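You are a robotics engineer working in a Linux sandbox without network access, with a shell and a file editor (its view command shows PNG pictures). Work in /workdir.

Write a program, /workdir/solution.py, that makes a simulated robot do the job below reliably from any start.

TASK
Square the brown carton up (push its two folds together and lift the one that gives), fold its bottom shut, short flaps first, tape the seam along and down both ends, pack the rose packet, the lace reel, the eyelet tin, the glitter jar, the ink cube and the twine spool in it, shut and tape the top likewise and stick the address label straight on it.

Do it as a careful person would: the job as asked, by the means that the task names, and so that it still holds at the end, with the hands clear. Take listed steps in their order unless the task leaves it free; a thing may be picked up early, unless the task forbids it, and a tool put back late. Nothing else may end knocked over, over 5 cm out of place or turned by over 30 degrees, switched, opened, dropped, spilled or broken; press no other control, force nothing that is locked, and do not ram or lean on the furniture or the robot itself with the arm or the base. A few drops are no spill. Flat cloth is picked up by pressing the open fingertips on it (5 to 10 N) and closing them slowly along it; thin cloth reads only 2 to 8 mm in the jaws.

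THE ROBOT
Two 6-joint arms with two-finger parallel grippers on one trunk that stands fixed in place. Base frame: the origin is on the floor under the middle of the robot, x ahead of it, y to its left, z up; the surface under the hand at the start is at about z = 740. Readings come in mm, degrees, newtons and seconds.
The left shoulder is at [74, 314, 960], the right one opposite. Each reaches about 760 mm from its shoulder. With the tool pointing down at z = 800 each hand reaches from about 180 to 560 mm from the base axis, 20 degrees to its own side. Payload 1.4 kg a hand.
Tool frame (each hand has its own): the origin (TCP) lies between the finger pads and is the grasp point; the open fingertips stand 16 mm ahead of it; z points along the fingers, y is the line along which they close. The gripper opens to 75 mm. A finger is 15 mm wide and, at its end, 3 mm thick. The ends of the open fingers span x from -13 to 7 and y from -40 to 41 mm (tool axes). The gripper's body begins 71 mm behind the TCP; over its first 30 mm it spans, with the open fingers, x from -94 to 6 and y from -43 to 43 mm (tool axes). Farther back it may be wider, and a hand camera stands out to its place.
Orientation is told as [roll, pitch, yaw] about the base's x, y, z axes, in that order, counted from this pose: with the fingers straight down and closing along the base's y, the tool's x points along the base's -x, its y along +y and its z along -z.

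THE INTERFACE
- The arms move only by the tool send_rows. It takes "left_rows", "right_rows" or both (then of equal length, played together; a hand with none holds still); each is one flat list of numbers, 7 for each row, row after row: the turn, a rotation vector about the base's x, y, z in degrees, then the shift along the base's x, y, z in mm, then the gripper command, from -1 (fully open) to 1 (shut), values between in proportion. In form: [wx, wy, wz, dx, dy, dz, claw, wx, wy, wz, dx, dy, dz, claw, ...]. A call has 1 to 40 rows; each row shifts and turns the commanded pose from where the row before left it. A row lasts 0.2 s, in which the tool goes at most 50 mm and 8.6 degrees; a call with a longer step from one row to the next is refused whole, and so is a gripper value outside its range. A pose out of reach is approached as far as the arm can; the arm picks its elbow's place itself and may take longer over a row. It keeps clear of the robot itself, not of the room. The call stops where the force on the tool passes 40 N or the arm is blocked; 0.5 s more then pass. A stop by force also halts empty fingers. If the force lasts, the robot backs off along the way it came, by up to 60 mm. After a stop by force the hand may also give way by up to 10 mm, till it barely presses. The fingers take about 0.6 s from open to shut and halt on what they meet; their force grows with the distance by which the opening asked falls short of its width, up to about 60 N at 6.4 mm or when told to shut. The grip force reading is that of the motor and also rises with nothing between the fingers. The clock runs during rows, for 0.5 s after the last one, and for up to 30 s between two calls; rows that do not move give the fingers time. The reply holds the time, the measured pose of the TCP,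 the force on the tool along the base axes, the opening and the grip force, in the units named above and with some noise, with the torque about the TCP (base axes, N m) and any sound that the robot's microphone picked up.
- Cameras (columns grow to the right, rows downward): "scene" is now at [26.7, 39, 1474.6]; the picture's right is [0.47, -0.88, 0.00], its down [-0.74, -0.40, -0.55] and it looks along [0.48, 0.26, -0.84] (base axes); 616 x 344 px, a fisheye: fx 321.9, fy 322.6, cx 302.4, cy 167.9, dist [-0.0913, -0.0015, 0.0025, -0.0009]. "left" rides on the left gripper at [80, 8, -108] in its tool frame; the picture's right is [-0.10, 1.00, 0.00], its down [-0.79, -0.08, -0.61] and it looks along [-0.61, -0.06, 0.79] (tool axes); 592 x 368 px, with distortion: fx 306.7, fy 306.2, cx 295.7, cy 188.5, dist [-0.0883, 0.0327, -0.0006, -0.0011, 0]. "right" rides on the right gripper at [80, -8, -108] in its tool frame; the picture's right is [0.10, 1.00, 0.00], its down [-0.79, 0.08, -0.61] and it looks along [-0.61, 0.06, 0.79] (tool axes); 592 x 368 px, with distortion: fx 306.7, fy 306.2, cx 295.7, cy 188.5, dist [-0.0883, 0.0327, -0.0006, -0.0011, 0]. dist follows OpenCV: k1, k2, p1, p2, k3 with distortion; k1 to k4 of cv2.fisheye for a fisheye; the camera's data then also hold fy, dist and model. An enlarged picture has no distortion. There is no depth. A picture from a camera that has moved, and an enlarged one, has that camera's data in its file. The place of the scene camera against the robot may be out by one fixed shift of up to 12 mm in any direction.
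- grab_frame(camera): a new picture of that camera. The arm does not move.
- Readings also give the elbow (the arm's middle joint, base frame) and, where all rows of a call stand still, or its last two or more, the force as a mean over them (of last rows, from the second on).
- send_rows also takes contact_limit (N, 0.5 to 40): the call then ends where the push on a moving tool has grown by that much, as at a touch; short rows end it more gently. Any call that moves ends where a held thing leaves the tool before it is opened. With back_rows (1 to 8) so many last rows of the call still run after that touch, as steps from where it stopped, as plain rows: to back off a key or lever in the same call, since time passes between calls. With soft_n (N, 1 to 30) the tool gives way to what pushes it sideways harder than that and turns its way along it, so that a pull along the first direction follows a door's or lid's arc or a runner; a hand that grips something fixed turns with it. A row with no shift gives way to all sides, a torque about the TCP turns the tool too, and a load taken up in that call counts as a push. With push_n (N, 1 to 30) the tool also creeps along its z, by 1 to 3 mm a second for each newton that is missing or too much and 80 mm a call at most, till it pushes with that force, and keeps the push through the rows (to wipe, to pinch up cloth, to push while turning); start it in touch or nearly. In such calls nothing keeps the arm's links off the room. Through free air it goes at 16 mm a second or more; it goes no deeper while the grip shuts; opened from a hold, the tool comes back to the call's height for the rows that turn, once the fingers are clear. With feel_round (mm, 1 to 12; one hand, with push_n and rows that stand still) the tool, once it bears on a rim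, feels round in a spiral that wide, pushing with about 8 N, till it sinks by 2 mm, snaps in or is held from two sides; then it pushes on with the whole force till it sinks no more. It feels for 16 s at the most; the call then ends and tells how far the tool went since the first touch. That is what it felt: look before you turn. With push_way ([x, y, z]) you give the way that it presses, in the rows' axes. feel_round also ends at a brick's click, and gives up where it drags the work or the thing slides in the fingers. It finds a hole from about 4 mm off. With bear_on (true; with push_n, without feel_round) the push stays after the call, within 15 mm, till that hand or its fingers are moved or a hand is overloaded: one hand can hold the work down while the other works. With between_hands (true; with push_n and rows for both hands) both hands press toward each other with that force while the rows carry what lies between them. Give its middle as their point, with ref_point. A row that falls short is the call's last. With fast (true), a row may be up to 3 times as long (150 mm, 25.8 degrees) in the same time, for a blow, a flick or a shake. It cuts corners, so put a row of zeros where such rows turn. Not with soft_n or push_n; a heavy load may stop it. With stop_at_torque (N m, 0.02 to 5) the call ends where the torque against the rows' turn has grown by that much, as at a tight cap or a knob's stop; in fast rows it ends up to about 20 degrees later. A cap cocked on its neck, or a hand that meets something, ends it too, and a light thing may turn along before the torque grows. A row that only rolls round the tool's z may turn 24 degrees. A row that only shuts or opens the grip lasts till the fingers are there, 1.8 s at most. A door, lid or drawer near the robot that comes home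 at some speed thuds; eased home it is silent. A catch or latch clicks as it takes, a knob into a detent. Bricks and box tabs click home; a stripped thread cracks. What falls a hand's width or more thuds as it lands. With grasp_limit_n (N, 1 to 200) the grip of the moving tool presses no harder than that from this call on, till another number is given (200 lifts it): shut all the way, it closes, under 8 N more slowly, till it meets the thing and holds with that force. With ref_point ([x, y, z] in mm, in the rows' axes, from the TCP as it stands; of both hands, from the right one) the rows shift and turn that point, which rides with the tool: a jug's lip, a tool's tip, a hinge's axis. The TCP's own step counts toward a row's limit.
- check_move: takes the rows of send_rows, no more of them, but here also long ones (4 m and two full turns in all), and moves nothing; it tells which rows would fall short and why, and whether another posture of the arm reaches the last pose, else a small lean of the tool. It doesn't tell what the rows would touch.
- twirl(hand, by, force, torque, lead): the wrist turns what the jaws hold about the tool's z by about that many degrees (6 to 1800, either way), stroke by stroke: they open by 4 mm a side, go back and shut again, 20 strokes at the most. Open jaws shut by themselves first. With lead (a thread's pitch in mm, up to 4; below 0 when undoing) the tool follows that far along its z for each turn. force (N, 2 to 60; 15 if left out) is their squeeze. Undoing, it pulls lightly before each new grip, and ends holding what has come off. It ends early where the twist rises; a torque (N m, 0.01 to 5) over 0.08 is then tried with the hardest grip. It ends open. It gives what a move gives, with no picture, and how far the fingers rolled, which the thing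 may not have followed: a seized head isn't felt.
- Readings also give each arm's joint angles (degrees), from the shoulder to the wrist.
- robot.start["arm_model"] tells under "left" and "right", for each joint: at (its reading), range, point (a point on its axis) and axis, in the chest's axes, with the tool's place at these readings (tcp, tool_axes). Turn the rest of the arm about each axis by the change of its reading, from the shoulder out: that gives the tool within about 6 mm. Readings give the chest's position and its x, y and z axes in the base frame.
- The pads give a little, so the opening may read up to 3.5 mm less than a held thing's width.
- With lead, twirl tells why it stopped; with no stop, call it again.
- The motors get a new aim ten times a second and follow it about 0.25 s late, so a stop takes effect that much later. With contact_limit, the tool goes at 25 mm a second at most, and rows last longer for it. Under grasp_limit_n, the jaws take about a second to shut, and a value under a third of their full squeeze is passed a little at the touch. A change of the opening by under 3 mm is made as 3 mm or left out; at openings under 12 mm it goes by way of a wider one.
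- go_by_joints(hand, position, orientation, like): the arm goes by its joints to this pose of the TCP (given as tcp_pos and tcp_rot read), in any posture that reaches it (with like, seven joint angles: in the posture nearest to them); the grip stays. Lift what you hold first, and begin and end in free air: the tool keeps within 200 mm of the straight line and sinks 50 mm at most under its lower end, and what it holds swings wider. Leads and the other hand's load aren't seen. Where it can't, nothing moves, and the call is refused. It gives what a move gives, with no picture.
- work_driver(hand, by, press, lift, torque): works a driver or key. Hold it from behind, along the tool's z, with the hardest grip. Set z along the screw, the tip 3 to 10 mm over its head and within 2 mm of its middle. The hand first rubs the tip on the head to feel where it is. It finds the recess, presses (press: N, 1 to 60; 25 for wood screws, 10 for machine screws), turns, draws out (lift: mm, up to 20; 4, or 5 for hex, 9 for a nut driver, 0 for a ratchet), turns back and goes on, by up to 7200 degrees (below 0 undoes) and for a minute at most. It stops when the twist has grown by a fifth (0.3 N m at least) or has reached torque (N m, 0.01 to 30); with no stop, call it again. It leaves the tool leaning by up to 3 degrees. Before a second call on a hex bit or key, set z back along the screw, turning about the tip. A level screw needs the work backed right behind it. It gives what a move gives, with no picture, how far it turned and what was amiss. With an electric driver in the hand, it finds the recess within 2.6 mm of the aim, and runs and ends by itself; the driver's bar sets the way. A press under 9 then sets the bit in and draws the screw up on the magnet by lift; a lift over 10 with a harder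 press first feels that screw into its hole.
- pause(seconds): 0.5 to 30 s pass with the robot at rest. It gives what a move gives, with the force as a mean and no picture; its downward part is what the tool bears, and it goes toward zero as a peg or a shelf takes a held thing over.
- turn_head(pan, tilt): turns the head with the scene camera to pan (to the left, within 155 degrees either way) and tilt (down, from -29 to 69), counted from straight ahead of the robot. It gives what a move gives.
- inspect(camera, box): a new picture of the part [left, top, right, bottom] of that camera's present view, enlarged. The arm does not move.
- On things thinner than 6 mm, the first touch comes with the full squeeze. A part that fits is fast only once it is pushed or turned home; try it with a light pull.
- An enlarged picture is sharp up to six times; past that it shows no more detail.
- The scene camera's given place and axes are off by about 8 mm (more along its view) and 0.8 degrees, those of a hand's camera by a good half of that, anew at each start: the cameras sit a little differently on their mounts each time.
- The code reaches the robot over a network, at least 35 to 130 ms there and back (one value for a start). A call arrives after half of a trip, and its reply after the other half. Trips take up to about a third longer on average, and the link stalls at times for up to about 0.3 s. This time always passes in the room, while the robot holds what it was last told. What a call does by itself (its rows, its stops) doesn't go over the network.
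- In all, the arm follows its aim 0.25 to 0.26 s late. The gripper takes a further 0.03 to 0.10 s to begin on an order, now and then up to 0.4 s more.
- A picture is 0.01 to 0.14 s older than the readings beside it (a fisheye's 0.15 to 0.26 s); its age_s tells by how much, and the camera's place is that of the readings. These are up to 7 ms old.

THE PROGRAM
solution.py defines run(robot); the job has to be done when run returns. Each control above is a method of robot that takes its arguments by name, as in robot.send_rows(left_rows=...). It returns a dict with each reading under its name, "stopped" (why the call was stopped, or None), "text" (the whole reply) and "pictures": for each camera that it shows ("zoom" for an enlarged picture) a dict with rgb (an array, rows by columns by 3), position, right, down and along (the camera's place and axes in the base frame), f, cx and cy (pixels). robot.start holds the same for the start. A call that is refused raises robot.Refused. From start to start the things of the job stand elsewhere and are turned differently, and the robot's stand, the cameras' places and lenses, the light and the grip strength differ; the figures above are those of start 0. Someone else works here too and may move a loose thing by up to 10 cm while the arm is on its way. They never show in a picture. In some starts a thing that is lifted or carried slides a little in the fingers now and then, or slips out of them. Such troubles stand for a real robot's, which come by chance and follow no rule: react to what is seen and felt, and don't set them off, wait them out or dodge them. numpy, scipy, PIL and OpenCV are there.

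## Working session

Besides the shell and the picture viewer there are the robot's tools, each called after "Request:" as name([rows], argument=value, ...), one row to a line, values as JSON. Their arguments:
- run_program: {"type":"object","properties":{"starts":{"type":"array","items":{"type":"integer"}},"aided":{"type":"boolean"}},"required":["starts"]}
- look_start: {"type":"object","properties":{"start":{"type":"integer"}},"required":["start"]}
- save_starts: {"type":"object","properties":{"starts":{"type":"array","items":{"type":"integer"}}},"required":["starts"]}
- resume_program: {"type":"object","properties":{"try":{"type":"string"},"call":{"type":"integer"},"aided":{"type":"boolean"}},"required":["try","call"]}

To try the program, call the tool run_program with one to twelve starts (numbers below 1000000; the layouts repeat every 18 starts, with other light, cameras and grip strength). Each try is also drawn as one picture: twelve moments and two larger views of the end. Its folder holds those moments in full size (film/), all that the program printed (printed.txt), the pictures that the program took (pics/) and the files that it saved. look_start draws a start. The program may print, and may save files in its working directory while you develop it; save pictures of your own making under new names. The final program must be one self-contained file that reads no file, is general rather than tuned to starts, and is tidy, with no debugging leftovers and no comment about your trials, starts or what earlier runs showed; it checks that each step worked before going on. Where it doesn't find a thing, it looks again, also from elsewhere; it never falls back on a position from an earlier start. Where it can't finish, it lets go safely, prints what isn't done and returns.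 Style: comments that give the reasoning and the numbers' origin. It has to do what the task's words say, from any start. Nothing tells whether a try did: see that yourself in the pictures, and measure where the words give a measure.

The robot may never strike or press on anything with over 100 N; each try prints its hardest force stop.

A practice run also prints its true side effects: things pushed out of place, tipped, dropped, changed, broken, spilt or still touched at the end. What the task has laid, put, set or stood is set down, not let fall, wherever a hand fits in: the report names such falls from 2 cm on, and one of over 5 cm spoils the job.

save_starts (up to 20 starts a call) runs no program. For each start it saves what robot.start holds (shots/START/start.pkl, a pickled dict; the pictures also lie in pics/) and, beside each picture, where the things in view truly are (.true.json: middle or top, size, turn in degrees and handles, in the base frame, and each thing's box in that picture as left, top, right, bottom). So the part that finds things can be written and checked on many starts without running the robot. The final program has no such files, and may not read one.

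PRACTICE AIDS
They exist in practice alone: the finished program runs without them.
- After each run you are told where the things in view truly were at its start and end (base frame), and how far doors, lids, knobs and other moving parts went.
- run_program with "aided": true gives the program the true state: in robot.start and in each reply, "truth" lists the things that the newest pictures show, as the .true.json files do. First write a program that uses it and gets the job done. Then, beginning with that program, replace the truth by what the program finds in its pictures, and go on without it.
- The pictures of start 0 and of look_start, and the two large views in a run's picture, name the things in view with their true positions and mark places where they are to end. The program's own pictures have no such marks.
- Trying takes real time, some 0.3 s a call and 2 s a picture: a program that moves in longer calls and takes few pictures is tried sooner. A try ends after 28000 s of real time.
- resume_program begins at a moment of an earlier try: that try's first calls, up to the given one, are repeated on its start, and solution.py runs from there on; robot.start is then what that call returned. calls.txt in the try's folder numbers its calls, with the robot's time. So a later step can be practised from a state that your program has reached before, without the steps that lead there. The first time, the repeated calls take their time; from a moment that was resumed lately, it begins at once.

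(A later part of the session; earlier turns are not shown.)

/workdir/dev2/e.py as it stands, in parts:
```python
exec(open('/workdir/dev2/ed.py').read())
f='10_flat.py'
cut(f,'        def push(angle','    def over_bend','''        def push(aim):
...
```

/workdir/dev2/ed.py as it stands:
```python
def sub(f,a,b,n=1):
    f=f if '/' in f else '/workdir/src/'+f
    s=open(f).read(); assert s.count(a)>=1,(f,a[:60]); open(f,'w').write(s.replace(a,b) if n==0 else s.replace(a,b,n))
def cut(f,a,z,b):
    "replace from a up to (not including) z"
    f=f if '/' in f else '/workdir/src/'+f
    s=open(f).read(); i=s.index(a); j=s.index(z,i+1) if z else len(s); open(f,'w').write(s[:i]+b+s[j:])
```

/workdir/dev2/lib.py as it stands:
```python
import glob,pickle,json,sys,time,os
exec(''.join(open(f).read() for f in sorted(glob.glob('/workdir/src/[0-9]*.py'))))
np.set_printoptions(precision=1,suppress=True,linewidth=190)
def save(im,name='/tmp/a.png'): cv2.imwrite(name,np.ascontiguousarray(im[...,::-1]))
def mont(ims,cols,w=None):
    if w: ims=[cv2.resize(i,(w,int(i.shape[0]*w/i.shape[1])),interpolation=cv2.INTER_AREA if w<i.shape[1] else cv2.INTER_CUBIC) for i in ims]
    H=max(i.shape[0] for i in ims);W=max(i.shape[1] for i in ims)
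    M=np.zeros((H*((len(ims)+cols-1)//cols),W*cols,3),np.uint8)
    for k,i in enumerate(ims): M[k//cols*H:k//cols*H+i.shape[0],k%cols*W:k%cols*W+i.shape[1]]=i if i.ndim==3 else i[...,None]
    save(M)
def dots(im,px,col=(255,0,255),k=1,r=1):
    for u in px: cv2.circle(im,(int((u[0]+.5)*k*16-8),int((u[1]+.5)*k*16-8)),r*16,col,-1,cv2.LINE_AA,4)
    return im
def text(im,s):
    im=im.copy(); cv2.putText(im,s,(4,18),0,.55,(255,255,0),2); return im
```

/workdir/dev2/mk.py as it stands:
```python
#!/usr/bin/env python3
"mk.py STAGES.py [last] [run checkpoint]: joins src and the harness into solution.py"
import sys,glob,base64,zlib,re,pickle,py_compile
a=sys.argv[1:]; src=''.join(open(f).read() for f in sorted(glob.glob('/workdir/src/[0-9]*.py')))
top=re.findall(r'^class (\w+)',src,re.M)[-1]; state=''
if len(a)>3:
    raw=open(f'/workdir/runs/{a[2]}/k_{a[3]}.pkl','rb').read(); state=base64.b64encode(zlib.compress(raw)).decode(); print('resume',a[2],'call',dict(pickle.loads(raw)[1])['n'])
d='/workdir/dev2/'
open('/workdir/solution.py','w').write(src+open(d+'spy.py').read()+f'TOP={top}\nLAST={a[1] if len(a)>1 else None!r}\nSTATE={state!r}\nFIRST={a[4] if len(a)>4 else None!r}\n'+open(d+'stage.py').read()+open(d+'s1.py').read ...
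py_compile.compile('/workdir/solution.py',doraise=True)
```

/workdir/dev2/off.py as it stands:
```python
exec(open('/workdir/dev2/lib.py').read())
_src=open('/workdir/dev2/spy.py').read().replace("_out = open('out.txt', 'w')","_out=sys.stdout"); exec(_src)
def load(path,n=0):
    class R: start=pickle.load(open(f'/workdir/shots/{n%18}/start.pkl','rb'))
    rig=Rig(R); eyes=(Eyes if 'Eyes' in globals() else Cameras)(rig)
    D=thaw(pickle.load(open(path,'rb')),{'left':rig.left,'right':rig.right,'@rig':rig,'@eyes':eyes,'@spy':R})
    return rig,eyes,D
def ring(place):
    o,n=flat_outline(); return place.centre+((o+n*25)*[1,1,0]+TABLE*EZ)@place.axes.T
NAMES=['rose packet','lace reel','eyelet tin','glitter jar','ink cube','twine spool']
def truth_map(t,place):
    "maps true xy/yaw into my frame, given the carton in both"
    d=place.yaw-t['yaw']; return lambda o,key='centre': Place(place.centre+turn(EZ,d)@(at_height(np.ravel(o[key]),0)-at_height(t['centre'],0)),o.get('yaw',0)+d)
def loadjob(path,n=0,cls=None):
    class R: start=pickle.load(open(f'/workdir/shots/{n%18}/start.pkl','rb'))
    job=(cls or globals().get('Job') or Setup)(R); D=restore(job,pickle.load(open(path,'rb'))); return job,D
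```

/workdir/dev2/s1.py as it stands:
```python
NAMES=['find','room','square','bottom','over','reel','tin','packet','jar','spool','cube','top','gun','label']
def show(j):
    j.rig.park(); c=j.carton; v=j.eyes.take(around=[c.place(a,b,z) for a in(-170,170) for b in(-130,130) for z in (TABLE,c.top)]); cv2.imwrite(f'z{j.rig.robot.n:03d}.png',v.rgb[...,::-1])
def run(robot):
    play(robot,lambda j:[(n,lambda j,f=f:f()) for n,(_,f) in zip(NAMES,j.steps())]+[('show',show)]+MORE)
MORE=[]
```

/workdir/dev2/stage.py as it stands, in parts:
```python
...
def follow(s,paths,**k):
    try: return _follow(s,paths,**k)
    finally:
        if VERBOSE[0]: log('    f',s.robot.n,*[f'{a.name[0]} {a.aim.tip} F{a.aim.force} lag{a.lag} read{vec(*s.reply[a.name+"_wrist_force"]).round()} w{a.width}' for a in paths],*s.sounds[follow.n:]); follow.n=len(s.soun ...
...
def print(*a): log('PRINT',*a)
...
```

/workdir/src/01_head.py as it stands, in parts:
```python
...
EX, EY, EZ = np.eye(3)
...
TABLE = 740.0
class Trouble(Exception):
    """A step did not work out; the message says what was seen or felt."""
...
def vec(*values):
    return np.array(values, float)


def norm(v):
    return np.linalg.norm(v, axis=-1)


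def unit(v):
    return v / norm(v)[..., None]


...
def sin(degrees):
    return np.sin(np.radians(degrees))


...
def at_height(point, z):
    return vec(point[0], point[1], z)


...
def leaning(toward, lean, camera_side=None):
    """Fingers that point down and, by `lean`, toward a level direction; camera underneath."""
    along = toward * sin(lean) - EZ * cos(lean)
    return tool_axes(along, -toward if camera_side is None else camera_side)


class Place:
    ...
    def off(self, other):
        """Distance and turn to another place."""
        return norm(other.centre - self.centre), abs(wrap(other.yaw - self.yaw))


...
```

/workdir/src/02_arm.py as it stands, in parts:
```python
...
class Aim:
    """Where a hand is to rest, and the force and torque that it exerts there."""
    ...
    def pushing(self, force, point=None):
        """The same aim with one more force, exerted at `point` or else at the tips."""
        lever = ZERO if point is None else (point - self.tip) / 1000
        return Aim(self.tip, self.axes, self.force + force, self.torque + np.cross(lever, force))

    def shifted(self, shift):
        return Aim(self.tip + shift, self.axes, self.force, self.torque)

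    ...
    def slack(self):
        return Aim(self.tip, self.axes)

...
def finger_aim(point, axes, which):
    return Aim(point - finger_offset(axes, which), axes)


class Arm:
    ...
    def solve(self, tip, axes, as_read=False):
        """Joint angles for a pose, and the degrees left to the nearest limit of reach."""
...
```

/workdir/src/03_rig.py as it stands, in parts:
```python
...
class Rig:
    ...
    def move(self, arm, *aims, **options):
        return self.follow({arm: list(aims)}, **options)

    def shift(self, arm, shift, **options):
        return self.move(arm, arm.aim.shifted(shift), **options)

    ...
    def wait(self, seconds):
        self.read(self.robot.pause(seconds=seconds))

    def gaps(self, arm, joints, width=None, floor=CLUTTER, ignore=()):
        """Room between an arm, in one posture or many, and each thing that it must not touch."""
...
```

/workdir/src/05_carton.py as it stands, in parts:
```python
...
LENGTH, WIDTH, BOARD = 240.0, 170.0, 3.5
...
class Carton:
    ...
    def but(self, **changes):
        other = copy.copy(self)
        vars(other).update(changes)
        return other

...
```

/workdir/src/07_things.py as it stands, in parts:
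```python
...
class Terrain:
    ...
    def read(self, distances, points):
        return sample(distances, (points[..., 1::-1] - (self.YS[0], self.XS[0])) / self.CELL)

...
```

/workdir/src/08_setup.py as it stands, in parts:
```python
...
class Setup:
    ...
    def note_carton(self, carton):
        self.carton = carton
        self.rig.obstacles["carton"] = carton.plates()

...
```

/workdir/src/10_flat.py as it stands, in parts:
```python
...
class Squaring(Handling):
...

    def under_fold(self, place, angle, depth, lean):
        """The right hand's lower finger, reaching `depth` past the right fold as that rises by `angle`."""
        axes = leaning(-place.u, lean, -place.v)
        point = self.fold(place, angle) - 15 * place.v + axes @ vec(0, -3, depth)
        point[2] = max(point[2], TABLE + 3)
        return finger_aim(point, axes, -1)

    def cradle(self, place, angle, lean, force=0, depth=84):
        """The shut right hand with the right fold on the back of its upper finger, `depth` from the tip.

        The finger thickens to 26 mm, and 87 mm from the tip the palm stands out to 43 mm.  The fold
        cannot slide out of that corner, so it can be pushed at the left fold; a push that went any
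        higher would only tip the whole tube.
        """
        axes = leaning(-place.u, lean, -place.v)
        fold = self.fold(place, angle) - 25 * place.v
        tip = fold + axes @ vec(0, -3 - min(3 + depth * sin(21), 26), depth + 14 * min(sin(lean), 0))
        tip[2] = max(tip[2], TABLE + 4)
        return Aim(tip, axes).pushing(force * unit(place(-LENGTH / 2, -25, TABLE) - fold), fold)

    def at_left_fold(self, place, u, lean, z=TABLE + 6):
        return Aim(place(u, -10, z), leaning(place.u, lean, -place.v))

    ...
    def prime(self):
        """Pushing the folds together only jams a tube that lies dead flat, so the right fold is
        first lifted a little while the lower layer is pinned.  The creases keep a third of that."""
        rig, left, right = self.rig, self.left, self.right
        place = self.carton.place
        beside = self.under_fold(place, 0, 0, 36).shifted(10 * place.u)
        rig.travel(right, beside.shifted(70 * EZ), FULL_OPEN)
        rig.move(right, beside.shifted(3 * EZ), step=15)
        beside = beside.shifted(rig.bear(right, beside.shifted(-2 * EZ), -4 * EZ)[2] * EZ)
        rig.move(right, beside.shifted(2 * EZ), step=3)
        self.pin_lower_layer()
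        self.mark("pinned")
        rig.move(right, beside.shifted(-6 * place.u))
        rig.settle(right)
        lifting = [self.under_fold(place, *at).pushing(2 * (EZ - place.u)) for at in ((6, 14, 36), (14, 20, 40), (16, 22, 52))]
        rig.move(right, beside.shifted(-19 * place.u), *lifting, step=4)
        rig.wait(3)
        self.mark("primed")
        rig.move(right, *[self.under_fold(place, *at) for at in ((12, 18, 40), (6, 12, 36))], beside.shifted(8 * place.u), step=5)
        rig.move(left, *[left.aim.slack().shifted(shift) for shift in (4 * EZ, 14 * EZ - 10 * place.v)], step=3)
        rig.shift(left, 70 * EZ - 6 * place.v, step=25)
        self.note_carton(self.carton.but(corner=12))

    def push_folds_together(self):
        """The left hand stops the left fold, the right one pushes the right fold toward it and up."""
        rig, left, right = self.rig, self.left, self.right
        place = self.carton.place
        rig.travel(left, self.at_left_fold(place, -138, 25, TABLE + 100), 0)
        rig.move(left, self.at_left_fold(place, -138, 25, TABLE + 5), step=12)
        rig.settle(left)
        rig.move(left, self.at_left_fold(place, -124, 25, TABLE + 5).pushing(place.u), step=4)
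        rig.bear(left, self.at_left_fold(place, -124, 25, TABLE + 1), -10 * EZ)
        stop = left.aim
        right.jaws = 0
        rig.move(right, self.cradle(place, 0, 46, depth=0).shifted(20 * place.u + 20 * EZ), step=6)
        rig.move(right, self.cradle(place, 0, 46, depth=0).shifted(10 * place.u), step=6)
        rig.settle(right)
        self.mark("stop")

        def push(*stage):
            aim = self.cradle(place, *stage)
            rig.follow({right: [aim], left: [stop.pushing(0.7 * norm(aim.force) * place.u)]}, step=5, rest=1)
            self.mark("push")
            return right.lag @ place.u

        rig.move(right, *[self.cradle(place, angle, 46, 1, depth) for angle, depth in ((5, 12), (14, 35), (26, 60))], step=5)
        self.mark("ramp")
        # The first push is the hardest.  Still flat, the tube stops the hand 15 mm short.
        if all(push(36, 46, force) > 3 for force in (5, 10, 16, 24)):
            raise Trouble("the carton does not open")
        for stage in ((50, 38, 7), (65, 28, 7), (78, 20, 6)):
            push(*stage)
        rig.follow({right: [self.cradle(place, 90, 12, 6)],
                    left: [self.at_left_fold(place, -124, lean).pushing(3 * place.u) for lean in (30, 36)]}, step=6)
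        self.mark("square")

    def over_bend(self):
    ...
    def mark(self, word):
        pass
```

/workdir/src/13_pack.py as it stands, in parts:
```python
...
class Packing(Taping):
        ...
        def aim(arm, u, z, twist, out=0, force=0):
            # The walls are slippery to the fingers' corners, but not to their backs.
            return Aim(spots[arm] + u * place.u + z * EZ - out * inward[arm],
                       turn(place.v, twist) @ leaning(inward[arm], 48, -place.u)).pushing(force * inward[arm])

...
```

Request:
resume_program(try="075_start7", call=135, aided=true)

```text
start 7: the program ran to its end; ended at 355 s after 47 calls; force stops 1, the hardest at 46 N; side effects: none; picture: runs/076_start7/film.png
truly, at the start (base frame, mm): brown carton middle [348.0, 33.0, 742.0], turned -103.0 degrees; rose packet middle [570.0, 246.0, 757.0], turned -58.0 degrees; brown carton inside top [304.0, 43.0, 828.0], turned -103.0 degrees; lace reel middle [231.0, 281.0, 753.0], turned 134.0 degrees; eyelet tin middle [449.0, 249.0, 753.0], turned -124.0 degrees; glitter jar middle [577.0, 42.0, 759.0], turned -78.0 degrees; ink cube middle [542.0, -88.0, 752.0], turned -95.0 degrees; twine spool middle [353.0, 227.0, 759.0], turned 98.0 degrees; address label middle [575.0, -297.0, 815.0], turned -73.0 degrees; red tape gun middle [340.0, -432.0, 769.0], turned 5.0 degrees; brown carton left bottom flap middle [268.0, 87.0, 749.0], turned to 0.0 degrees (shut 90.0, open 0.0); brown carton left wall middle [356.0, 67.0, 749.0], turned to 2.0 degrees (shut 90.0, open 0.0); brown carton front bottom flap middle [256.0, 54.0, 742.0], turned to 0.0 degrees (shut 90.0, open 0.0); second stapler arm middle [366.0, 385.0, 781.0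], turned to -0.0 degrees (shut 0.0, open 9.0); brown carton left top flap middle [443.0, 47.0, 749.0], turned to 0.0 degrees (shut 90.0, open 0.0); parcel tape roll middle [385.0, -690.0, 764.0], turned -90.0 degrees
truly, at the end (base frame, mm): brown carton middle [398.0, 49.0, 742.0], turned -92.0 degrees; rose packet middle [570.0, 246.0, 757.0], turned -58.0 degrees; brown carton inside top [354.0, 51.0, 829.0], turned -92.0 degrees; lace reel middle [231.0, 281.0, 753.0], turned 134.0 degrees; eyelet tin middle [300.0, 326.0, 753.0], turned -141.0 degrees; glitter jar middle [368.0, 304.0, 759.0], turned -81.0 degrees; ink cube middle [482.0, 327.0, 752.0], turned -28.0 degrees; twine spool middle [324.0, 216.0, 759.0], turned 124.0 degrees; address label middle [575.0, -297.0, 815.0], turned -73.0 degrees; red tape gun middle [343.0, -441.0, 769.0], turned -5.0 degrees; second stapler arm middle [366.0, 385.0, 781.0], turned to -0.0 degrees (shut 0.0, open 9.0); parcel tape roll middle [385.0, -690.0, 764.0], turned -90.0 degrees; stapler middle [365.0, 385.0, 756.0], turned -5.0 degrees
truly, parts that move: brown carton left bottom flap turns from 90 (shut) to 0 (open) degrees: 0 at the start, -0.7 to 0 on the way, -0.7 at the end; brown carton left wall turns from 90 (shut) to 0 (open) degrees: 2 at the start, 2 to 13.5 on the way, 2 at the end; brown carton front bottom flap turns from 90 (shut) to 0 (open) degrees: 0 at the start, 0 to 0 on the way, -0 at the end; second stapler arm turns from 0 (shut) to 9 (open) degrees: -0 at the start, -0 to -0 on the way, -0 at the end; brown carton left top flap turns from 90 (shut) to 0 (open) degrees: 0 at the start, 0 to 0 on the way, 0 at the end; brown carton right wall turns from 90 (shut) to 0 (open) degrees: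 2 at the start, 2 to 13.5 on the way, 2 at the end; brown carton right top flap turns from 90 (shut) to 0 (open) degrees: -0 at the start, -0 to -0 on the way, -0 at the end; brown carton back wall turns from 90 (shut) to 0 (open) degrees: 178 at the start, 166.5 to 178 on the way, 178 at the end
```

```bash
cd /workdir; cat runs/076_start7/out.txt | cut -c1-220 | tail -30; ls runs/076_start7; cat dev2/v.py
```

```text
  flat [403.2  39.8] -92.1 [391.0, 39.0, 742.0]
  @ pinned 152 t297 [397.0, 37.0, 742.0] -93.0 0 | l [-0.6  0.1  0. ] F[ 1.  1. 12.] w74.4 | r [ 0.5 -0.2 -1. ] F[0. 0. 0.] w75.0
  @ primed 157 t308 [396.0, 42.0, 742.0] -92.0 0 rw=13.5 lw=13.5 | l [-1.7  1.4 -0.5] F[ 0.  1. 14.] w74.4 | r [ 2.1 -1.8 -2.4] F[ 2. -4. -1.] w75.0
  @ stop 173 t335 [398.0, 40.0, 742.0] -92.0 0 | l [ 0.5  0.7 -0.5] F[3. 1. 9.] w0.0 | r [-3.9  3.6  5.8] F[ 4.  4. 24.] w0.0
  @ ramp 175 t338 [398.0, 42.0, 742.0] -92.0 0 | l [ 0.8  1.4 -0.7] F[2. 2. 9.] w0.0 | r [ -7.7 -30.2 -14.9] F[ -2. -27.  25.] w0.0
   ! stopped 176 stopped in row 2 (right hand): the force on the tool passed its limit at 46 N (the readings are from
PRINT At 339 s: a move was cut short (stopped in row 2 (right hand): the force on the tool passed its limit at 46 N (the readings are from after the stop); the commanded pose is now the measured one).
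 line 1749, in square_up  line 1699, in push_folds_together  line 1699, in <genexpr>  line 1692, in push  line 2430, in follow  line 420, in follow
  @ trouble 177 t339 [398.0, 50.0, 744.0] -92.0 1 | l [0. 0. 0.] F[1. 7. 8.] w0.0 | r [0. 0. 0.] F[ 0. -5. 11.] w9.0
  File "solution.py", line 1699, in push_folds_together
  File "solution.py", line 1699, in <genexpr>
  File "solution.py", line 1692, in push
  File "solution.py", line 2430, in follow
  File "solution.py", line 420, in follow
<run_path>.Trouble: a move was cut short (stopped in row 2 (right hand): the force on the tool passed its limit at 46 N (the readings are from after the stop); the commanded pose is now the measured o
  @ fail 182 t355 [398.0, 49.0, 742.0] -92.0 0
== fail call 182 t355
real 100
calls.txt
film
film.png
k_fail.pkl
m152_pinned.png
m157_primed.png
m173_stop.png
m175_ramp.png
m177_trouble.png
m182_fail.png
out.txt
pics
printed.txt
solution.py
exec(open('/workdir/dev2/lib.py').read())
import sys
fs=sys.argv[3:]
mont([text(cv2.imread(f)[...,::-1],os.path.basename(f)) for f in fs],int(sys.argv[1]),int(sys.argv[2]))
```

```bash
cd /workdir; cat > /tmp/e1.py <<'E'
exec(open('/workdir/dev2/ed.py').read())
F='10_flat.py'
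sub(F,'''    def under_fold(self, place, angle, depth, lean):
        """The right hand's lower finger, reaching `depth` past the right fold as that rises by `angle`."""
        axes = leaning(-place.u, lean, -place.v)
        point = self.fold(place, angle) - 15 * place.v + axes @ vec(0, -3, depth)
        point[2] = max(point[2], TABLE + 3)
        return finger_aim(point, axes, -1)
''','''    def at_other_fold(self, aim, place, angle, force):
        """An aim that pushes the right fold at the left one; any higher would only tip the tube."""
        fold = self.fold(place, angle)
        return aim.pushing(force * unit(place(-LENGTH / 2, 0, TABLE) - fold), fold - 15 * place.v)

    def under_fold(self, place, angle, depth, lean, force=0):
        """The right hand's lower finger, reaching `depth` past the right fold as that rises by `angle`."""
        axes = leaning(-place.u, lean, -place.v)
        point = self.fold(place, angle) - 15 * place.v + axes @ vec(0, -3, depth)
        point[2] = max(point[2], TABLE + 3)
        return self.at_other_fold(finger_aim(point, axes, -1), place, angle, force)
''')
cut(F,'    def cradle(','    def at_left_fold(','''    def cradle(self, place, angle, lean, force=0):
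        """The shut right hand with the right fold in the corner between a finger's back and the palm.

        The finger is 26 mm thick there, 87 mm from its tip, and the palm stands out to 43 mm.
        """
        axes = leaning(-place.u, lean, -place.v)
        tip = self.fold(place, angle) - 25 * place.v + axes @ vec(0, -29, 84 + 14 * min(sin(lean), 0))
        return self.at_other_fold(Aim(tip, axes), place, angle, force)

''')
cut(F,'        rig.move(right, *[self.under_fold(place, *at) for at in ((12, 18, 40)','    def push_folds_together(','''        rig.follow({left: [left.aim.slack().shifted(shift) for shift in (4 * EZ, 14 * EZ - 10 * place.v)],
                    right: [right.aim.slack()]}, step=3)
        rig.shift(left, 70 * EZ - 6 * place.v, step=25)
        self.note_carton(self.carton.but(corner=15))

''')
cut(F,'        stop = left.aim\n','        for stage in ((50, 38, 7)','''        stop = left.aim
        self.mark("stop")

        def push(aim):
            rig.follow({right: [aim], left: [stop.pushing(0.7 * norm(aim.force) * place.u)]}, step=5, rest=1)
            self.mark("push")
            return right.lag @ place.u

        # The first push is the hardest, and the fold would slide up a bare finger.  So it is taken
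        # into the corner between finger and palm.  Still flat, the tube stops the hand 15 mm short.
        scoop = [self.under_fold(place, *at) for at in ((4, 8, 36), (12, 20, 42), (22, 45, 55), (32, 60, 54))]
        rig.move(right, *scoop[2:], step=6)
        if all(push(self.under_fold(place, 37, 84, 51, force)) > 3 for force in (5, 10, 16, 24)):
            raise Trouble("the carton does not open")
        # The jaws take no wider angle.  But held for a while, the tube stays ajar for the shut hand.
        rig.wait(8)
        rig.follow({right: scoop[::-1] + [scoop[0].shifted(25 * place.u + 5 * EZ)], left: [stop]}, step=5)
        self.mark("ajar")
        right.jaws = 0
        rig.move(right, self.cradle(place, 33, 30).shifted(55 * place.u + 20 * EZ), step=6)
        rig.move(right, self.cradle(place, 33, 30).shifted(45 * place.u), step=6)
        self.mark("beside")
        push(self.cradle(place, 34, 30, 4))
''')
sub(F,'''        for stage in ((50, 38, 7), (65, 28, 7), (78, 20, 6)):
            push(*stage)
''','''        for stage in ((40, 32, 7), (52, 32, 7), (65, 28, 7), (78, 20, 6)):
            push(self.cradle(place, *stage))
''')
E
python3 /tmp/e1.py; cat > /tmp/t.py <<'E'
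exec(open('/workdir/dev2/off.py').read())
job,D=loadjob('/workdir/runs/075_start7/k_room.pkl',7)
R,L=job.right,job.left; P=job.carton.place; print(P.centre,P.yaw,job.gun.place.centre,job.gun.place.yaw,job.label.place.centre)
ign=["carton"]+[i.name for i in job.items]
ax=leaning(-P.u,46,-P.v); old=Aim(at_height(job.fold(P,0)-25*P.v+10*P.u+ax@vec(0,-6,0),TABLE+4),ax)
for n,a,w in (('old',old,0),('open',job.under_fold(P,0,-20,36),75),('open16',job.under_fold(P,16,20,52),75),('back',job.under_fold(P,4,8,36).shifted(25*P.u+5*EZ),75),('22',job.under_fold(P,22,45,55),75),('beside',job.cradle(P,33,30).shifted(45*P.u),0),('beside24',job.cradle(P,33,24).shifted(45*P.u),0)):
    q=R.solve(a.tip,a.axes)[0]; print(n,a.tip,(a.tip-job.fold(P,0))@P.axes,job.rig.gaps(R,q,w,TABLE-8,ign),list(job.rig.obstacles))
E
python3 /tmp/t.py; cat src/07_things.py
```

```text
[403.2  39.8   0. ] -92.13327445102068 [ 258.  -452.5    0. ] 3.792434308919158 [ 586.  -298.5    0. ]
old [ 366.8 -265.2  744. ] [ 14.2 -25.    0.5] [608.2   6.1  62.4 176.2  -7.8  67.9  91.6] ['back', 'carton', 'tape gun', 'address label', 'rose packet', 'lace reel', 'eyelet tin', 'ink cube', 'glitter jar', 'twine spool']
open [ 375.  -233.9  780.8] [-17.4 -18.   37.3] [558.8  22.1  94.8 172.4  28.4  61.3 102.5] ['back', 'carton', 'tape gun', 'address label', 'rose packet', 'lace reel', 'eyelet tin', 'ink cube', 'glitter jar', 'twine spool']
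open16 [ 376.  -206.7  806.4] [-44.6 -18.   62.9] [567.4  38.2  95.  172.2  51.   58.8 102.6] ['back', 'carton', 'tape gun', 'address label', 'rose packet', 'lace reel', 'eyelet tin', 'ink cube', 'glitter jar', 'twine spool']
back [ 374.7 -242.   775. ] [ -9.2 -18.   31.5] [564.5  16.3  91.  172.7  19.4  62.4 101.3] ['back', 'carton', 'tape gun', 'address label', 'rose packet', 'lace reel', 'eyelet tin', 'ink cube', 'glitter jar', 'twine spool']
22 [ 376.9 -181.3  810.9] [-70.  -18.   67.4] [557.   41.1  94.9 171.3  75.9  57.4 103.3] ['back', 'carton', 'tape gun', 'address label', 'rose packet', 'lace reel', 'eyelet tin', 'ink cube', 'glitter jar', 'twine spool']
beside [ 367.3 -251.4  748.8] [  0.4 -25.    5.3] [563.5  12.8  74.8 179.7  24.   61.8  93.4] ['back', 'carton', 'tape gun', 'address label', 'rose packet', 'lace reel', 'eyelet tin', 'ink cube', 'glitter jar', 'twine spool']
beside24 [ 367.  -260.6  747.6] [  9.6 -25.    4.1] [557.2  12.1  77.8 179.7  24.   62.   93.6] ['back', 'carton', 'tape gun', 'address label', 'rose packet', 'lace reel', 'eyelet tin', 'ink cube', 'glitter jar', 'twine spool']


# --------------------------------------------------------------------------- loose things

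# Colours as Cameras.hues gives them (the table is zero): the mean, and how far from it counts.
WHITE = vec((0.17, -0.12, 0.55), (0.12, 0.12, 0.28))
PALE = vec((0.19, -0.11, 0.20), (0.12, 0.11, 0.70))
TEAL = vec((-0.30, -0.09, -0.10), (0.20, 0.14, 0.80))
PINK = vec((0.55, -0.29, 0.08), (0.18, 0.14, 0.45))
GOLD = vec((0.45, 0.65, -0.25), (0.25, 0.33, 0.70))
PURPLE = vec((0.57, -0.80, -0.60), (0.33, 0.40, 1.00))
WOOD = vec((0.41, 0.25, 0.07), (0.14, 0.15, 0.40))
RED = vec((1.25, -0.08, -0.90), (0.42, 0.25, 0.90))
BOARD_COLOUR = vec((0.42, 0.21, -0.50), (0.20, 0.19, 3.00))
BLACK = vec((0.20, -0.15, -1.50), (0.25, 0.20, 0.75))


class Patch:
    """A level disc (size: radius) or rectangle (size: half sides) of one colour on a thing."""

    def __init__(self, colour, height, size, centre=(0, 0), hole=None):
        self.colour, self.height, self.size, self.centre, self.hole = colour, height, size, centre, hole
        self.radius = norm(vec(*centre)) + norm(np.atleast_1d(size))

    def pattern(self, cells, cell):
        """Weights that score 1 where the patch has its colour and a 4 mm rim round it has not."""
        def beyond(size):
            return norm(cells - self.centre) - size if np.isscalar(size) else (np.abs(cells - self.centre) - size).max(-1)

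        outward = beyond(self.size)
        if self.hole is not None:
            outward = np.maximum(outward, -beyond(self.hole))
        inside = np.clip(0.5 - outward / cell, 0, 1)
        rim = np.clip(0.5 - (outward - 4) / cell, 0, 1) - inside
        inside *= 0.1 + np.exp(np.minimum(outward, 0) / 4)        # the edge tells most about the place
        return (inside / inside.sum() - rim / rim.sum()).astype(np.float32)


class Thing:
    """Something to be found and handled.

    It looks the same when turned by `symmetry` (0 if round).  A match has to score `least`,
    which is about two thirds of what it scores in plain view.
    """

    def __init__(self, name, size, symmetry, least, patches):
        self.name, self.size, self.symmetry = name, vec(*size), symmetry
        self.least, self.patches = least, patches
        self.radius = norm(self.size[:2]) / 2 if symmetry else size[0] / 2
        self.height = size[2]
        self.place = None

    def blocks(self, place=None):
        """A box round it, or two crossed ones for a round thing."""
        place, half = place or self.place, self.size / 2
        if self.symmetry:
            return [Block(place(0, 0, TABLE + half[2]), place.axes, half)]
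        return [Block(place(0, 0, TABLE + half[2]), turn(EZ, yaw), half * (0.95, 0.5, 1)) for yaw in (0, 60, 120)]


class Gun(Thing):
    """The tape gun on its side.  Its frame: the handle's middle, u toward the roller."""

    def blocks(self, place=None):
        place = place or self.place
        parts = ((3, 0, 65, 13), (127, 28, 50, 50), (205, -16, 42, 32), (52, 38, 18, 28))
        return [Block(place(u, v, TABLE + 29), place.axes, (a, b, 29)) for u, v, a, b in parts]


def things_of_the_job():
    """Sizes and marks as measured in pictures."""
    return (
        Thing("rose packet", (85, 52, 34), 180, 0.45,
              [Patch(WHITE, 34, (37, 21)), Patch(TEAL, 34, (42.5, 26), hole=(37, 21))]),
        Thing("lace reel", (54, 54, 26), 0, 0.57, [Patch(WHITE, 26, 17.5), Patch(PINK, 26, 27, hole=17.5)]),
        Thing("eyelet tin", (52, 52, 26), 0, 0.6, [Patch(PALE, 26, 25.5)]),
        Thing("ink cube", (50, 50, 24), 90, 0.28, [Patch(PURPLE, 24, (25, 25)), Patch(PURPLE, 2, (25, 25))]),
        Thing("glitter jar", (45, 45, 39), 0, 0.52, [Patch(WHITE, 40, 16), Patch(GOLD, 40, 22.5, hole=16)]),
        Thing("twine spool", (46, 46, 38), 0, 0.65, [Patch(WOOD, 38, 23)]),
        Gun("tape gun", (307, 125, 58), 360, 0.45,
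            [Patch(RED, 57, 36, (127, 27.5)), Patch(BLACK, 55, 12.5, (233, -33)), Patch(RED, 42, (62, 12), (3, 0))]),
        Thing("address label", (114, 76, 75), 180, 0.55, [Patch(WHITE, 75, (57, 38))]))


class Terrain:
    """Where the table ends and where it holds things that are none of the job's."""

    XS, YS, CELL = np.arange(120, 880, 4), np.arange(-860, 620, 4), 4
    HEIGHT = TABLE + 62               # of the stapler, the tallest of those near the work

    def __init__(self, eyes, survey, known):
        points = grid(self.XS, self.YS, [TABLE])[:, :, 0]
        bare = eyes.is_table(survey, eyes.plan_view(survey, self.XS, self.YS)).astype(np.uint8)
        table = np.zeros_like(bare)
        cv2.fillConvexPoly(table, cv2.convexHull(cv2.findNonZero(cv2.morphologyEx(bare, cv2.MORPH_OPEN, np.ones((7, 7))))), 1)
        for block in known:
            grown = Block(block.centre, block.axes, block.half + 8)
            bare |= np.isfinite(grown.entry(survey.position, points - survey.position))
        others = cv2.morphologyEx((1 - bare) & (table | (points[..., 0] > 620)), cv2.MORPH_OPEN, np.ones((4, 4)))
        self.to_edge, self.to_others = (self.CELL * (cv2.distanceTransform(free, cv2.DIST_L2, 5) - 0.5)
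                                        for free in (table, 1 - others))
        self.near_edge = float(points[:, np.abs(self.YS + 50) < 200][table[:, np.abs(self.YS + 50) < 200] > 0, 0].min())

    def read(self, distances, points):
        return sample(distances, (points[..., 1::-1] - (self.YS[0], self.XS[0])) / self.CELL)

    def distance(self, points):
        return np.hypot(np.maximum(self.read(self.to_others, points), 0), np.maximum(points[..., 2] - self.HEIGHT, 0))


class Eyes(Cameras):
    """Finds things in pictures."""

    def likeness(self, view, rgb, colour):
        spread = colour[1] * ((1.25, 1.25, 2.2) if view.arm else 1)         # a hand shades what it looks at
        return 1 / (1 + (((self.hues(view, rgb) - colour[0]) / spread)**2).sum(-1)**3).astype(np.float32)

    def match(self, view, thing, centre, reach, cell, yaws, base=TABLE, taken=()):
        """Lays each patch's plane out flat and slides the patch over it: best score and place."""
        span = int(max(patch.radius for patch in thing.patches) / cell) + int(6 / cell)
        ticks = [np.arange(-n - span, n + span + 1) * cell for n in (np.ones(2) * reach / cell).astype(int)]
        xs, ys = centre[0] + ticks[0], centre[1] + ticks[1]
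        cells = grid(*[np.arange(-span, span + 1) * cell] * 2)
        letters = np.ones((1 + 2 * int(1.6 / cell),) * 2)         # closing wipes out the print
        maps = [cv2.morphologyEx(self.likeness(view, self.plan_view(view, xs, ys, base + patch.height), patch.colour),
                                 cv2.MORPH_CLOSE, letters) for patch in thing.patches]
        spots = grid(xs[span:-span], ys[span:-span], [TABLE])[:, :, 0]
        free = np.ones(spots.shape[:2], bool)
        for block in taken:
            free &= block.distance(spots) > 10
        best = (-1, None)
        for yaw in yaws:
            own = cells @ Place(ZERO, yaw).axes[:2, :2]
            scores = free * np.mean([cv2.matchTemplate(image, patch.pattern(own, cell), cv2.TM_CCORR)
                                     for image, patch in zip(maps, thing.patches)], 0)
            if scores.max() > best[0]:
                best = scores.max(), Place(spots[np.unravel_index(scores.argmax(), free.shape)], yaw)
        return best

    def find(self, view, thing, centre, reach, yaws=None, base=TABLE, taken=()):
        """A thing's place within `reach` of a point, coarsely and then finely; None if not there."""
        size = max(patch.radius for patch in thing.patches)
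        step = 200 / size if thing.symmetry else 0                # degrees that move its rim 3.5 mm
        low, high = yaws or (0, thing.symmetry)
        place = self.match(view, thing, centre, reach, 2, np.arange(low, high + 0.1, step or 1), base, taken)[1]
        for reach, cell, part in ((5, 1, 0.33), (2, 0.5, 0.1)):
            turns = np.unique(place.yaw + step * part * np.arange(-3, 4))
            score, place = self.match(view, thing, place.centre, reach, cell, turns, base)
        self.score = score
        return place if score > thing.least else None

    def contour(self, view, carton):
        """The carton's outline in a view: plate numbers, points in the plates' frames, and for each
        the way along the edge and the way out.  Only points that nothing hides or backs are kept."""
        plates, rows = carton.plates(), []
        for number, plate in enumerate(plates):
            eye = (view.position - plate.centre) @ plate.axes
            for along, out, side, face in itertools.product((0, 1), (0, 1), (-1, 1), (-1, 1)):
                if along != out and (eye[out] * side > plate.half[out]) != (eye[2] * face > plate.half[2]):
                    count = int(plate.half[along] / 4)
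                    points = np.zeros((count, 3)) + plate.half * (side * np.eye(3)[out] + face * EZ)
                    points[:, along] = np.linspace(4 - plate.half[along], plate.half[along] - 4, count)
                    rows += [np.r_[number, point, np.eye(3)[along], side * np.eye(3)[out] + face * EZ] for point in points]
        rows = np.array(rows)
        points, tangents, normals = on_plates(plates, rows)
        pixels, across = across_edges(view, points, tangents, 0.3 * normals)
        rays = view.rays(pixels + 2 * across)
        clear = np.isinf([plate.entry(view.position, view.rays(pixels + k * across)) for plate in plates for k in (2, 7)]).all(0)
        for arm in self.rig.arms:
            centres, radii = arm.balls(arm.joints)
            clear &= (norm(np.cross(rays[:, None], centres - view.position)) > radii + 6).all(1)
        return rows[clear & view.shows(points, 8)]

    def fit_carton(self, view, carton, loose, reach, most_twist):
        """Shifts, turns and bends the carton's model onto its outline; None if it will not fit."""
        board = cv2.GaussianBlur(self.likeness(view, cv2.GaussianBlur(view.rgb, (0, 0), 0.8), BOARD_COLOUR), (0, 0), 0.8)

        def outline(model, rows):
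            points, tangents, normals = on_plates(model.plates(), rows)
            return across_edges(view, points, tangents, 0.3 * normals)

        rows = self.contour(view, carton)
        points, across = on_plates(carton.plates(), rows)[0], outline(carton, rows)[1]
        shifts = grid(*[np.arange(-reach, reach + 1, 5)] * 2, [0]).reshape(-1, 1, 3)
        best = (-1, None)
        for twist in np.linspace(-most_twist, most_twist, max(11, most_twist // 3 + 1)):
            pixels = view.pixels(carton.place.centre + (points - carton.place.centre) @ turn(EZ, twist).T + shifts)
            scores = (sample(board, pixels - 7 * across) * (1 - sample(board, pixels + 7 * across))).sum(1)
            if scores.max() > best[0]:
                best = scores.max(), carton.but(place=carton.place.moved((*shifts[scores.argmax(), 0, :2], twist)))
        carton, values = best[1], np.zeros(8)
        spreads = vec(15, 15, 5, *[15 if name in loose else 1 for name in ("corner", "short", "short", "long", "long")])
        for pixel_reach in (25, 16, 9, 5, 3):
            rows = self.contour(view, carton.varied(values))
            pixels, across = outline(carton.varied(values), rows)
            steps = np.arange(-pixel_reach - 2, pixel_reach + 2.1, 0.5)
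            offsets, heights = steepest(-np.gradient(profiles(board, pixels, across, steps), 0.5, axis=1), steps, pixel_reach)
            good = (heights > 0.12) & (np.abs(offsets) < pixel_reach)
            if good.sum() < 20:
                return None
            found = (pixels + offsets[:, None] * across)[good]
            values = fit(lambda v: ((view.pixels(on_plates(carton.varied(v).plates(), rows[good])[0]) - found) * across[good]).sum(1),
                         values, spreads, pixel_reach / 2.5, rounds=2)
        self.score, self.seen = good.mean(), (view, pixels, good)
        return carton.varied(values) if good.mean() > 0.6 else None

    def survey(self, low=(170, -820), high=(830, 570)):
        """Enlarged scene pictures of a part of the table, joined as if seen straight down."""
        counts = np.ceil(np.subtract(high, low) / 380).astype(int)
        xs, ys = (np.linspace(a, b, n + 1) for a, b, n in zip(low, high, counts))
        return self.stitch([self.take(around=grid(xs[i:i + 2] + (-15, 15), ys[j:j + 2] + (-15, 15), [TABLE]).reshape(-1, 3))
                            for i in range(counts[0]) for j in range(counts[1])], low, high)

    def stitch(self, tiles, low, high, cell=0.7):
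        xs, ys = np.arange(low[0], high[0] + 90, cell), np.arange(low[1] - 60, high[1] + 60, cell)
        rgb = 0
        for view in [self.corrected(self.latest["scene"])] + tiles:
            plan = self.plan_view(view, xs, ys)
            rgb = np.where(plan.any(-1, keepdims=True), plan, rgb)
        x, y, z = view.position
        joined = View(dict(rgb=rgb, position=view.position, right=EY, down=EX, along=-EZ, f=(z - TABLE) / cell,
                           cx=(y - ys[0]) / cell, cy=(x - xs[0]) / cell))
        joined.camera, joined.arm = "scene", None
        return joined
```

```bash
cd /workdir; dev2/mk.py s1.py square 075_start7 room
```

```text
resume 075_start7 call 135
```

Request:
resume_program(try="075_start7", call=135, aided=true)

```text
start 7: the program ran to its end; ended at 378 s after 60 calls; force stops 0; side effects: none; picture: runs/077_start7/film.png
truly, at the start (base frame, mm): brown carton middle [348.0, 33.0, 742.0], turned -103.0 degrees; rose packet middle [570.0, 246.0, 757.0], turned -58.0 degrees; brown carton inside top [304.0, 43.0, 828.0], turned -103.0 degrees; lace reel middle [231.0, 281.0, 753.0], turned 134.0 degrees; eyelet tin middle [449.0, 249.0, 753.0], turned -124.0 degrees; glitter jar middle [577.0, 42.0, 759.0], turned -78.0 degrees; ink cube middle [542.0, -88.0, 752.0], turned -95.0 degrees; twine spool middle [353.0, 227.0, 759.0], turned 98.0 degrees; address label middle [575.0, -297.0, 815.0], turned -73.0 degrees; red tape gun middle [340.0, -432.0, 769.0], turned 5.0 degrees; brown carton left bottom flap middle [268.0, 87.0, 749.0], turned to 0.0 degrees (shut 90.0, open 0.0); brown carton left wall middle [356.0, 67.0, 749.0], turned to 2.0 degrees (shut 90.0, open 0.0); brown carton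 front bottom flap middle [256.0, 54.0, 742.0], turned to 0.0 degrees (shut 90.0, open 0.0); second stapler arm middle [366.0, 385.0, 781.0], turned to -0.0 degrees (shut 0.0, open 9.0); brown carton left top flap middle [443.0, 47.0, 749.0], turned to 0.0 degrees (shut 90.0, open 0.0); parcel tape roll middle [385.0, -690.0, 764.0], turned -90.0 degrees
truly, at the end (base frame, mm): brown carton middle [397.0, 58.0, 742.0], turned -92.0 degrees; rose packet middle [570.0, 246.0, 757.0], turned -58.0 degrees; brown carton inside top [352.0, 60.0, 828.0], turned -92.0 degrees; lace reel middle [231.0, 281.0, 753.0], turned 134.0 degrees; eyelet tin middle [300.0, 326.0, 753.0], turned -141.0 degrees; glitter jar middle [368.0, 304.0, 759.0], turned -81.0 degrees; ink cube middle [482.0, 327.0, 752.0], turned -28.0 degrees; twine spool middle [324.0, 216.0, 759.0], turned 124.0 degrees; address label middle [575.0, -297.0, 815.0], turned -73.0 degrees; red tape gun middle [340.0, -432.0, 769.0], turned 5.0 degrees; second stapler arm middle [366.0, 385.0, 781.0], turned to -0.0 degrees (shut 0.0, open 9.0); parcel tape roll middle [385.0, -690.0, 764.0], turned -90.0 degrees; stapler middle [365.0, 385.0, 756.0], turned -5.0 degrees
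truly, parts that move: brown carton left bottom flap turns from 90 (shut) to 0 (open) degrees: 0 at the start, 0 to 0 on the way, -0 at the end; brown carton left wall turns from 90 (shut) to 0 (open) degrees: 2 at the start, 2 to 33.6 on the way, 5.1 at the end; brown carton front bottom flap turns from 90 (shut) to 0 (open) degrees: 0 at the start, -0.1 to 0 on the way, 0 at the end; second stapler arm turns from 0 (shut) to 9 (open) degrees: -0 at the start, -0 to -0 on the way, -0 at the end; brown carton left top flap turns from 90 (shut) to 0 (open) degrees: 0 at the start, 0 to 0 on the way, 0 at the end; brown carton back wall turns from 90 (shut) to 0 (open) degrees: 178 at the start, 146.4 to 178 on the way, 175 at the end; brown carton back bottom flap turns from 90 (shut) to 0 (open) degrees: 0.4 at the start, 0.4 to 0.4 on the way, 0.4 at the end; brown carton back top flap turns from 90 (shut) to 0 (open) degrees: 0 at the start, 0 to 0 on the way, 0 at the end
```

```bash
cd /workdir; cat runs/077_start7/out.txt | cut -c1-220 | tail -30
```

```text
  flat [403.1  39.8] -92.1 [391.0, 39.0, 742.0]
  @ pinned 152 t297 [397.0, 37.0, 742.0] -93.0 0 | l [-0.6 -0.   0.4] F[ 1. -1. 14.] w74.2 | r [ 0.5 -0.8 -1.3] F[ 1.  0. -0.] w75.0
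  @ primed 158 t308 [397.0, 40.0, 742.0] -92.0 0 lw=13.8 | l [-0.7  1.   0.2] F[ 1. -1. 14.] w74.2 | r [ 0.5 -2.8 -2.6] F[ 1. -3. -1.] w75.0
  @ stop 169 t326 [396.0, 42.0, 750.0] -92.0 4 lw=4.8 | l [-0.1 -0.5  0.6] F[2. 1. 8.] w0.0 | r [ 0.3 -2.2 -2.5] F[ 0. -0. -0.] w75.0
  @ push 172 t331 [397.0, 43.0, 742.0] -91.0 0 lw=32.5 | l [0.1 0.1 0.8] F[-0.  1.  6.] w0.0 | r [-1.1 -4.2 -5.4] F[-1. -7. -0.] w75.0
  @ push 174 t332 [396.0, 43.0, 742.0] -91.0 0 lw=33.6 | l [-0.   1.1  0.5] F[-1.  5.  6.] w0.0 | r [-1.4 -2.6 -1.9] F[-1. -9.  3.] w75.0
  @ ajar 177 t348 [396.0, 40.0, 742.0] -92.0 0 lw=10.5 | l [0.2 1.  0.8] F[-1. -0.  7.] w0.0 | r [-0.3  1.8  0.6] F[-0.  0. -0.] w75.0
  @ beside 180 t351 [396.0, 40.0, 742.0] -92.0 0 lw=7.7 | l [0.2 1.  0.8] F[-1. -1.  7.] w0.0 | r [ 0.3 -1.1  1.4] F[-1. -0.  2.] w0.0
  @ push 182 t354 [397.0, 46.0, 742.0] -92.0 0 lw=5.7 | l [-0.1  2.7  0.6] F[-1.  3.  8.] w0.0 | r [ -1.4 -30.9  -9. ] F[  1. -20.  11.] w0.0
  @ push 184 t355 [398.0, 52.0, 742.0] -92.0 0 lw=7.6 | l [0.3 8.2 0.2] F[ 1.  8. 11.] w0.0 | r [ -1.8 -38.7 -17.1] F[ -1. -20.   1.] w0.0
  @ push 186 t358 [398.0, 55.0, 742.0] -92.0 0 lw=14.5 | l [ 0.6 11.8  0.1] F[ 2. 11. 14.] w0.0 | r [ -3.3 -57.5 -21.9] F[  1. -27.   4.] w0.0
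  @ push 188 t360 [398.0, 57.0, 742.0] -92.0 0 lw=21.5 | l [ 0.3 13.3 -0.2] F[ 2. 12. 13.] w0.0 | r [ -5.3 -77.5 -21.3] F[  0. -32.  10.] w0.0
   ! stopped 189 stopped in row 7 (right hand): the arm was blocked (hand on something outside); the commanded pose i
PRINT At 362 s: a move was cut short (stopped in row 7 (right hand): the arm was blocked (hand on something outside); the commanded pose is now the measured one).
 line 1755, in square_up  line 1708, in push_folds_together  line 1688, in push  line 2436, in follow  line 420, in follow
  @ trouble 190 t362 [397.0, 58.0, 742.0] -92.0 0 lw=5.1 | l [0. 0. 0.] F[1. 4. 4.] w0.0 | r [0. 0. 0.] F[-2. -1.  0.] w0.0
  File "solution.py", line 1755, in square_up
  File "solution.py", line 1708, in push_folds_together
  File "solution.py", line 1688, in push
  File "solution.py", line 2436, in follow
  File "solution.py", line 420, in follow
<run_path>.Trouble: a move was cut short (stopped in row 7 (right hand): the arm was blocked (hand on something outside); the commanded pose is now the measured one)
  @ fail 195 t378 [397.0, 58.0, 742.0] -92.0 0
== fail call 195 t378
real 152
```

```bash
cd /workdir; python3 - <<'E'
import cv2,numpy as np,glob
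fs=sorted(glob.glob('runs/077_start7/m1[78]*.png')); print(fs)
ims=[cv2.resize(cv2.imread(f)[60:300,240:560],None,fx=2,fy=2,interpolation=cv2.INTER_CUBIC) for f in fs[1:7]]
cv2.imwrite('/tmp/a.png',np.vstack([np.hstack(ims[:3]),np.hstack(ims[3:6])]))
E
ls runs/077_start7/film
```

```text
['runs/077_start7/m172_push.png', 'runs/077_start7/m174_push.png', 'runs/077_start7/m177_ajar.png', 'runs/077_start7/m180_beside.png', 'runs/077_start7/m182_push.png', 'runs/077_start7/m184_push.png', 'runs/077_start7/m186_push.png', 'runs/077_start7/m188_push.png']
00_270s.png
01_285s.png
02_297s.png
03_325s.png
04_326s.png
05_332s.png
06_348s.png
07_354s.png
08_355s.png
09_360s.png
10_362s.png
11_378s.png
```

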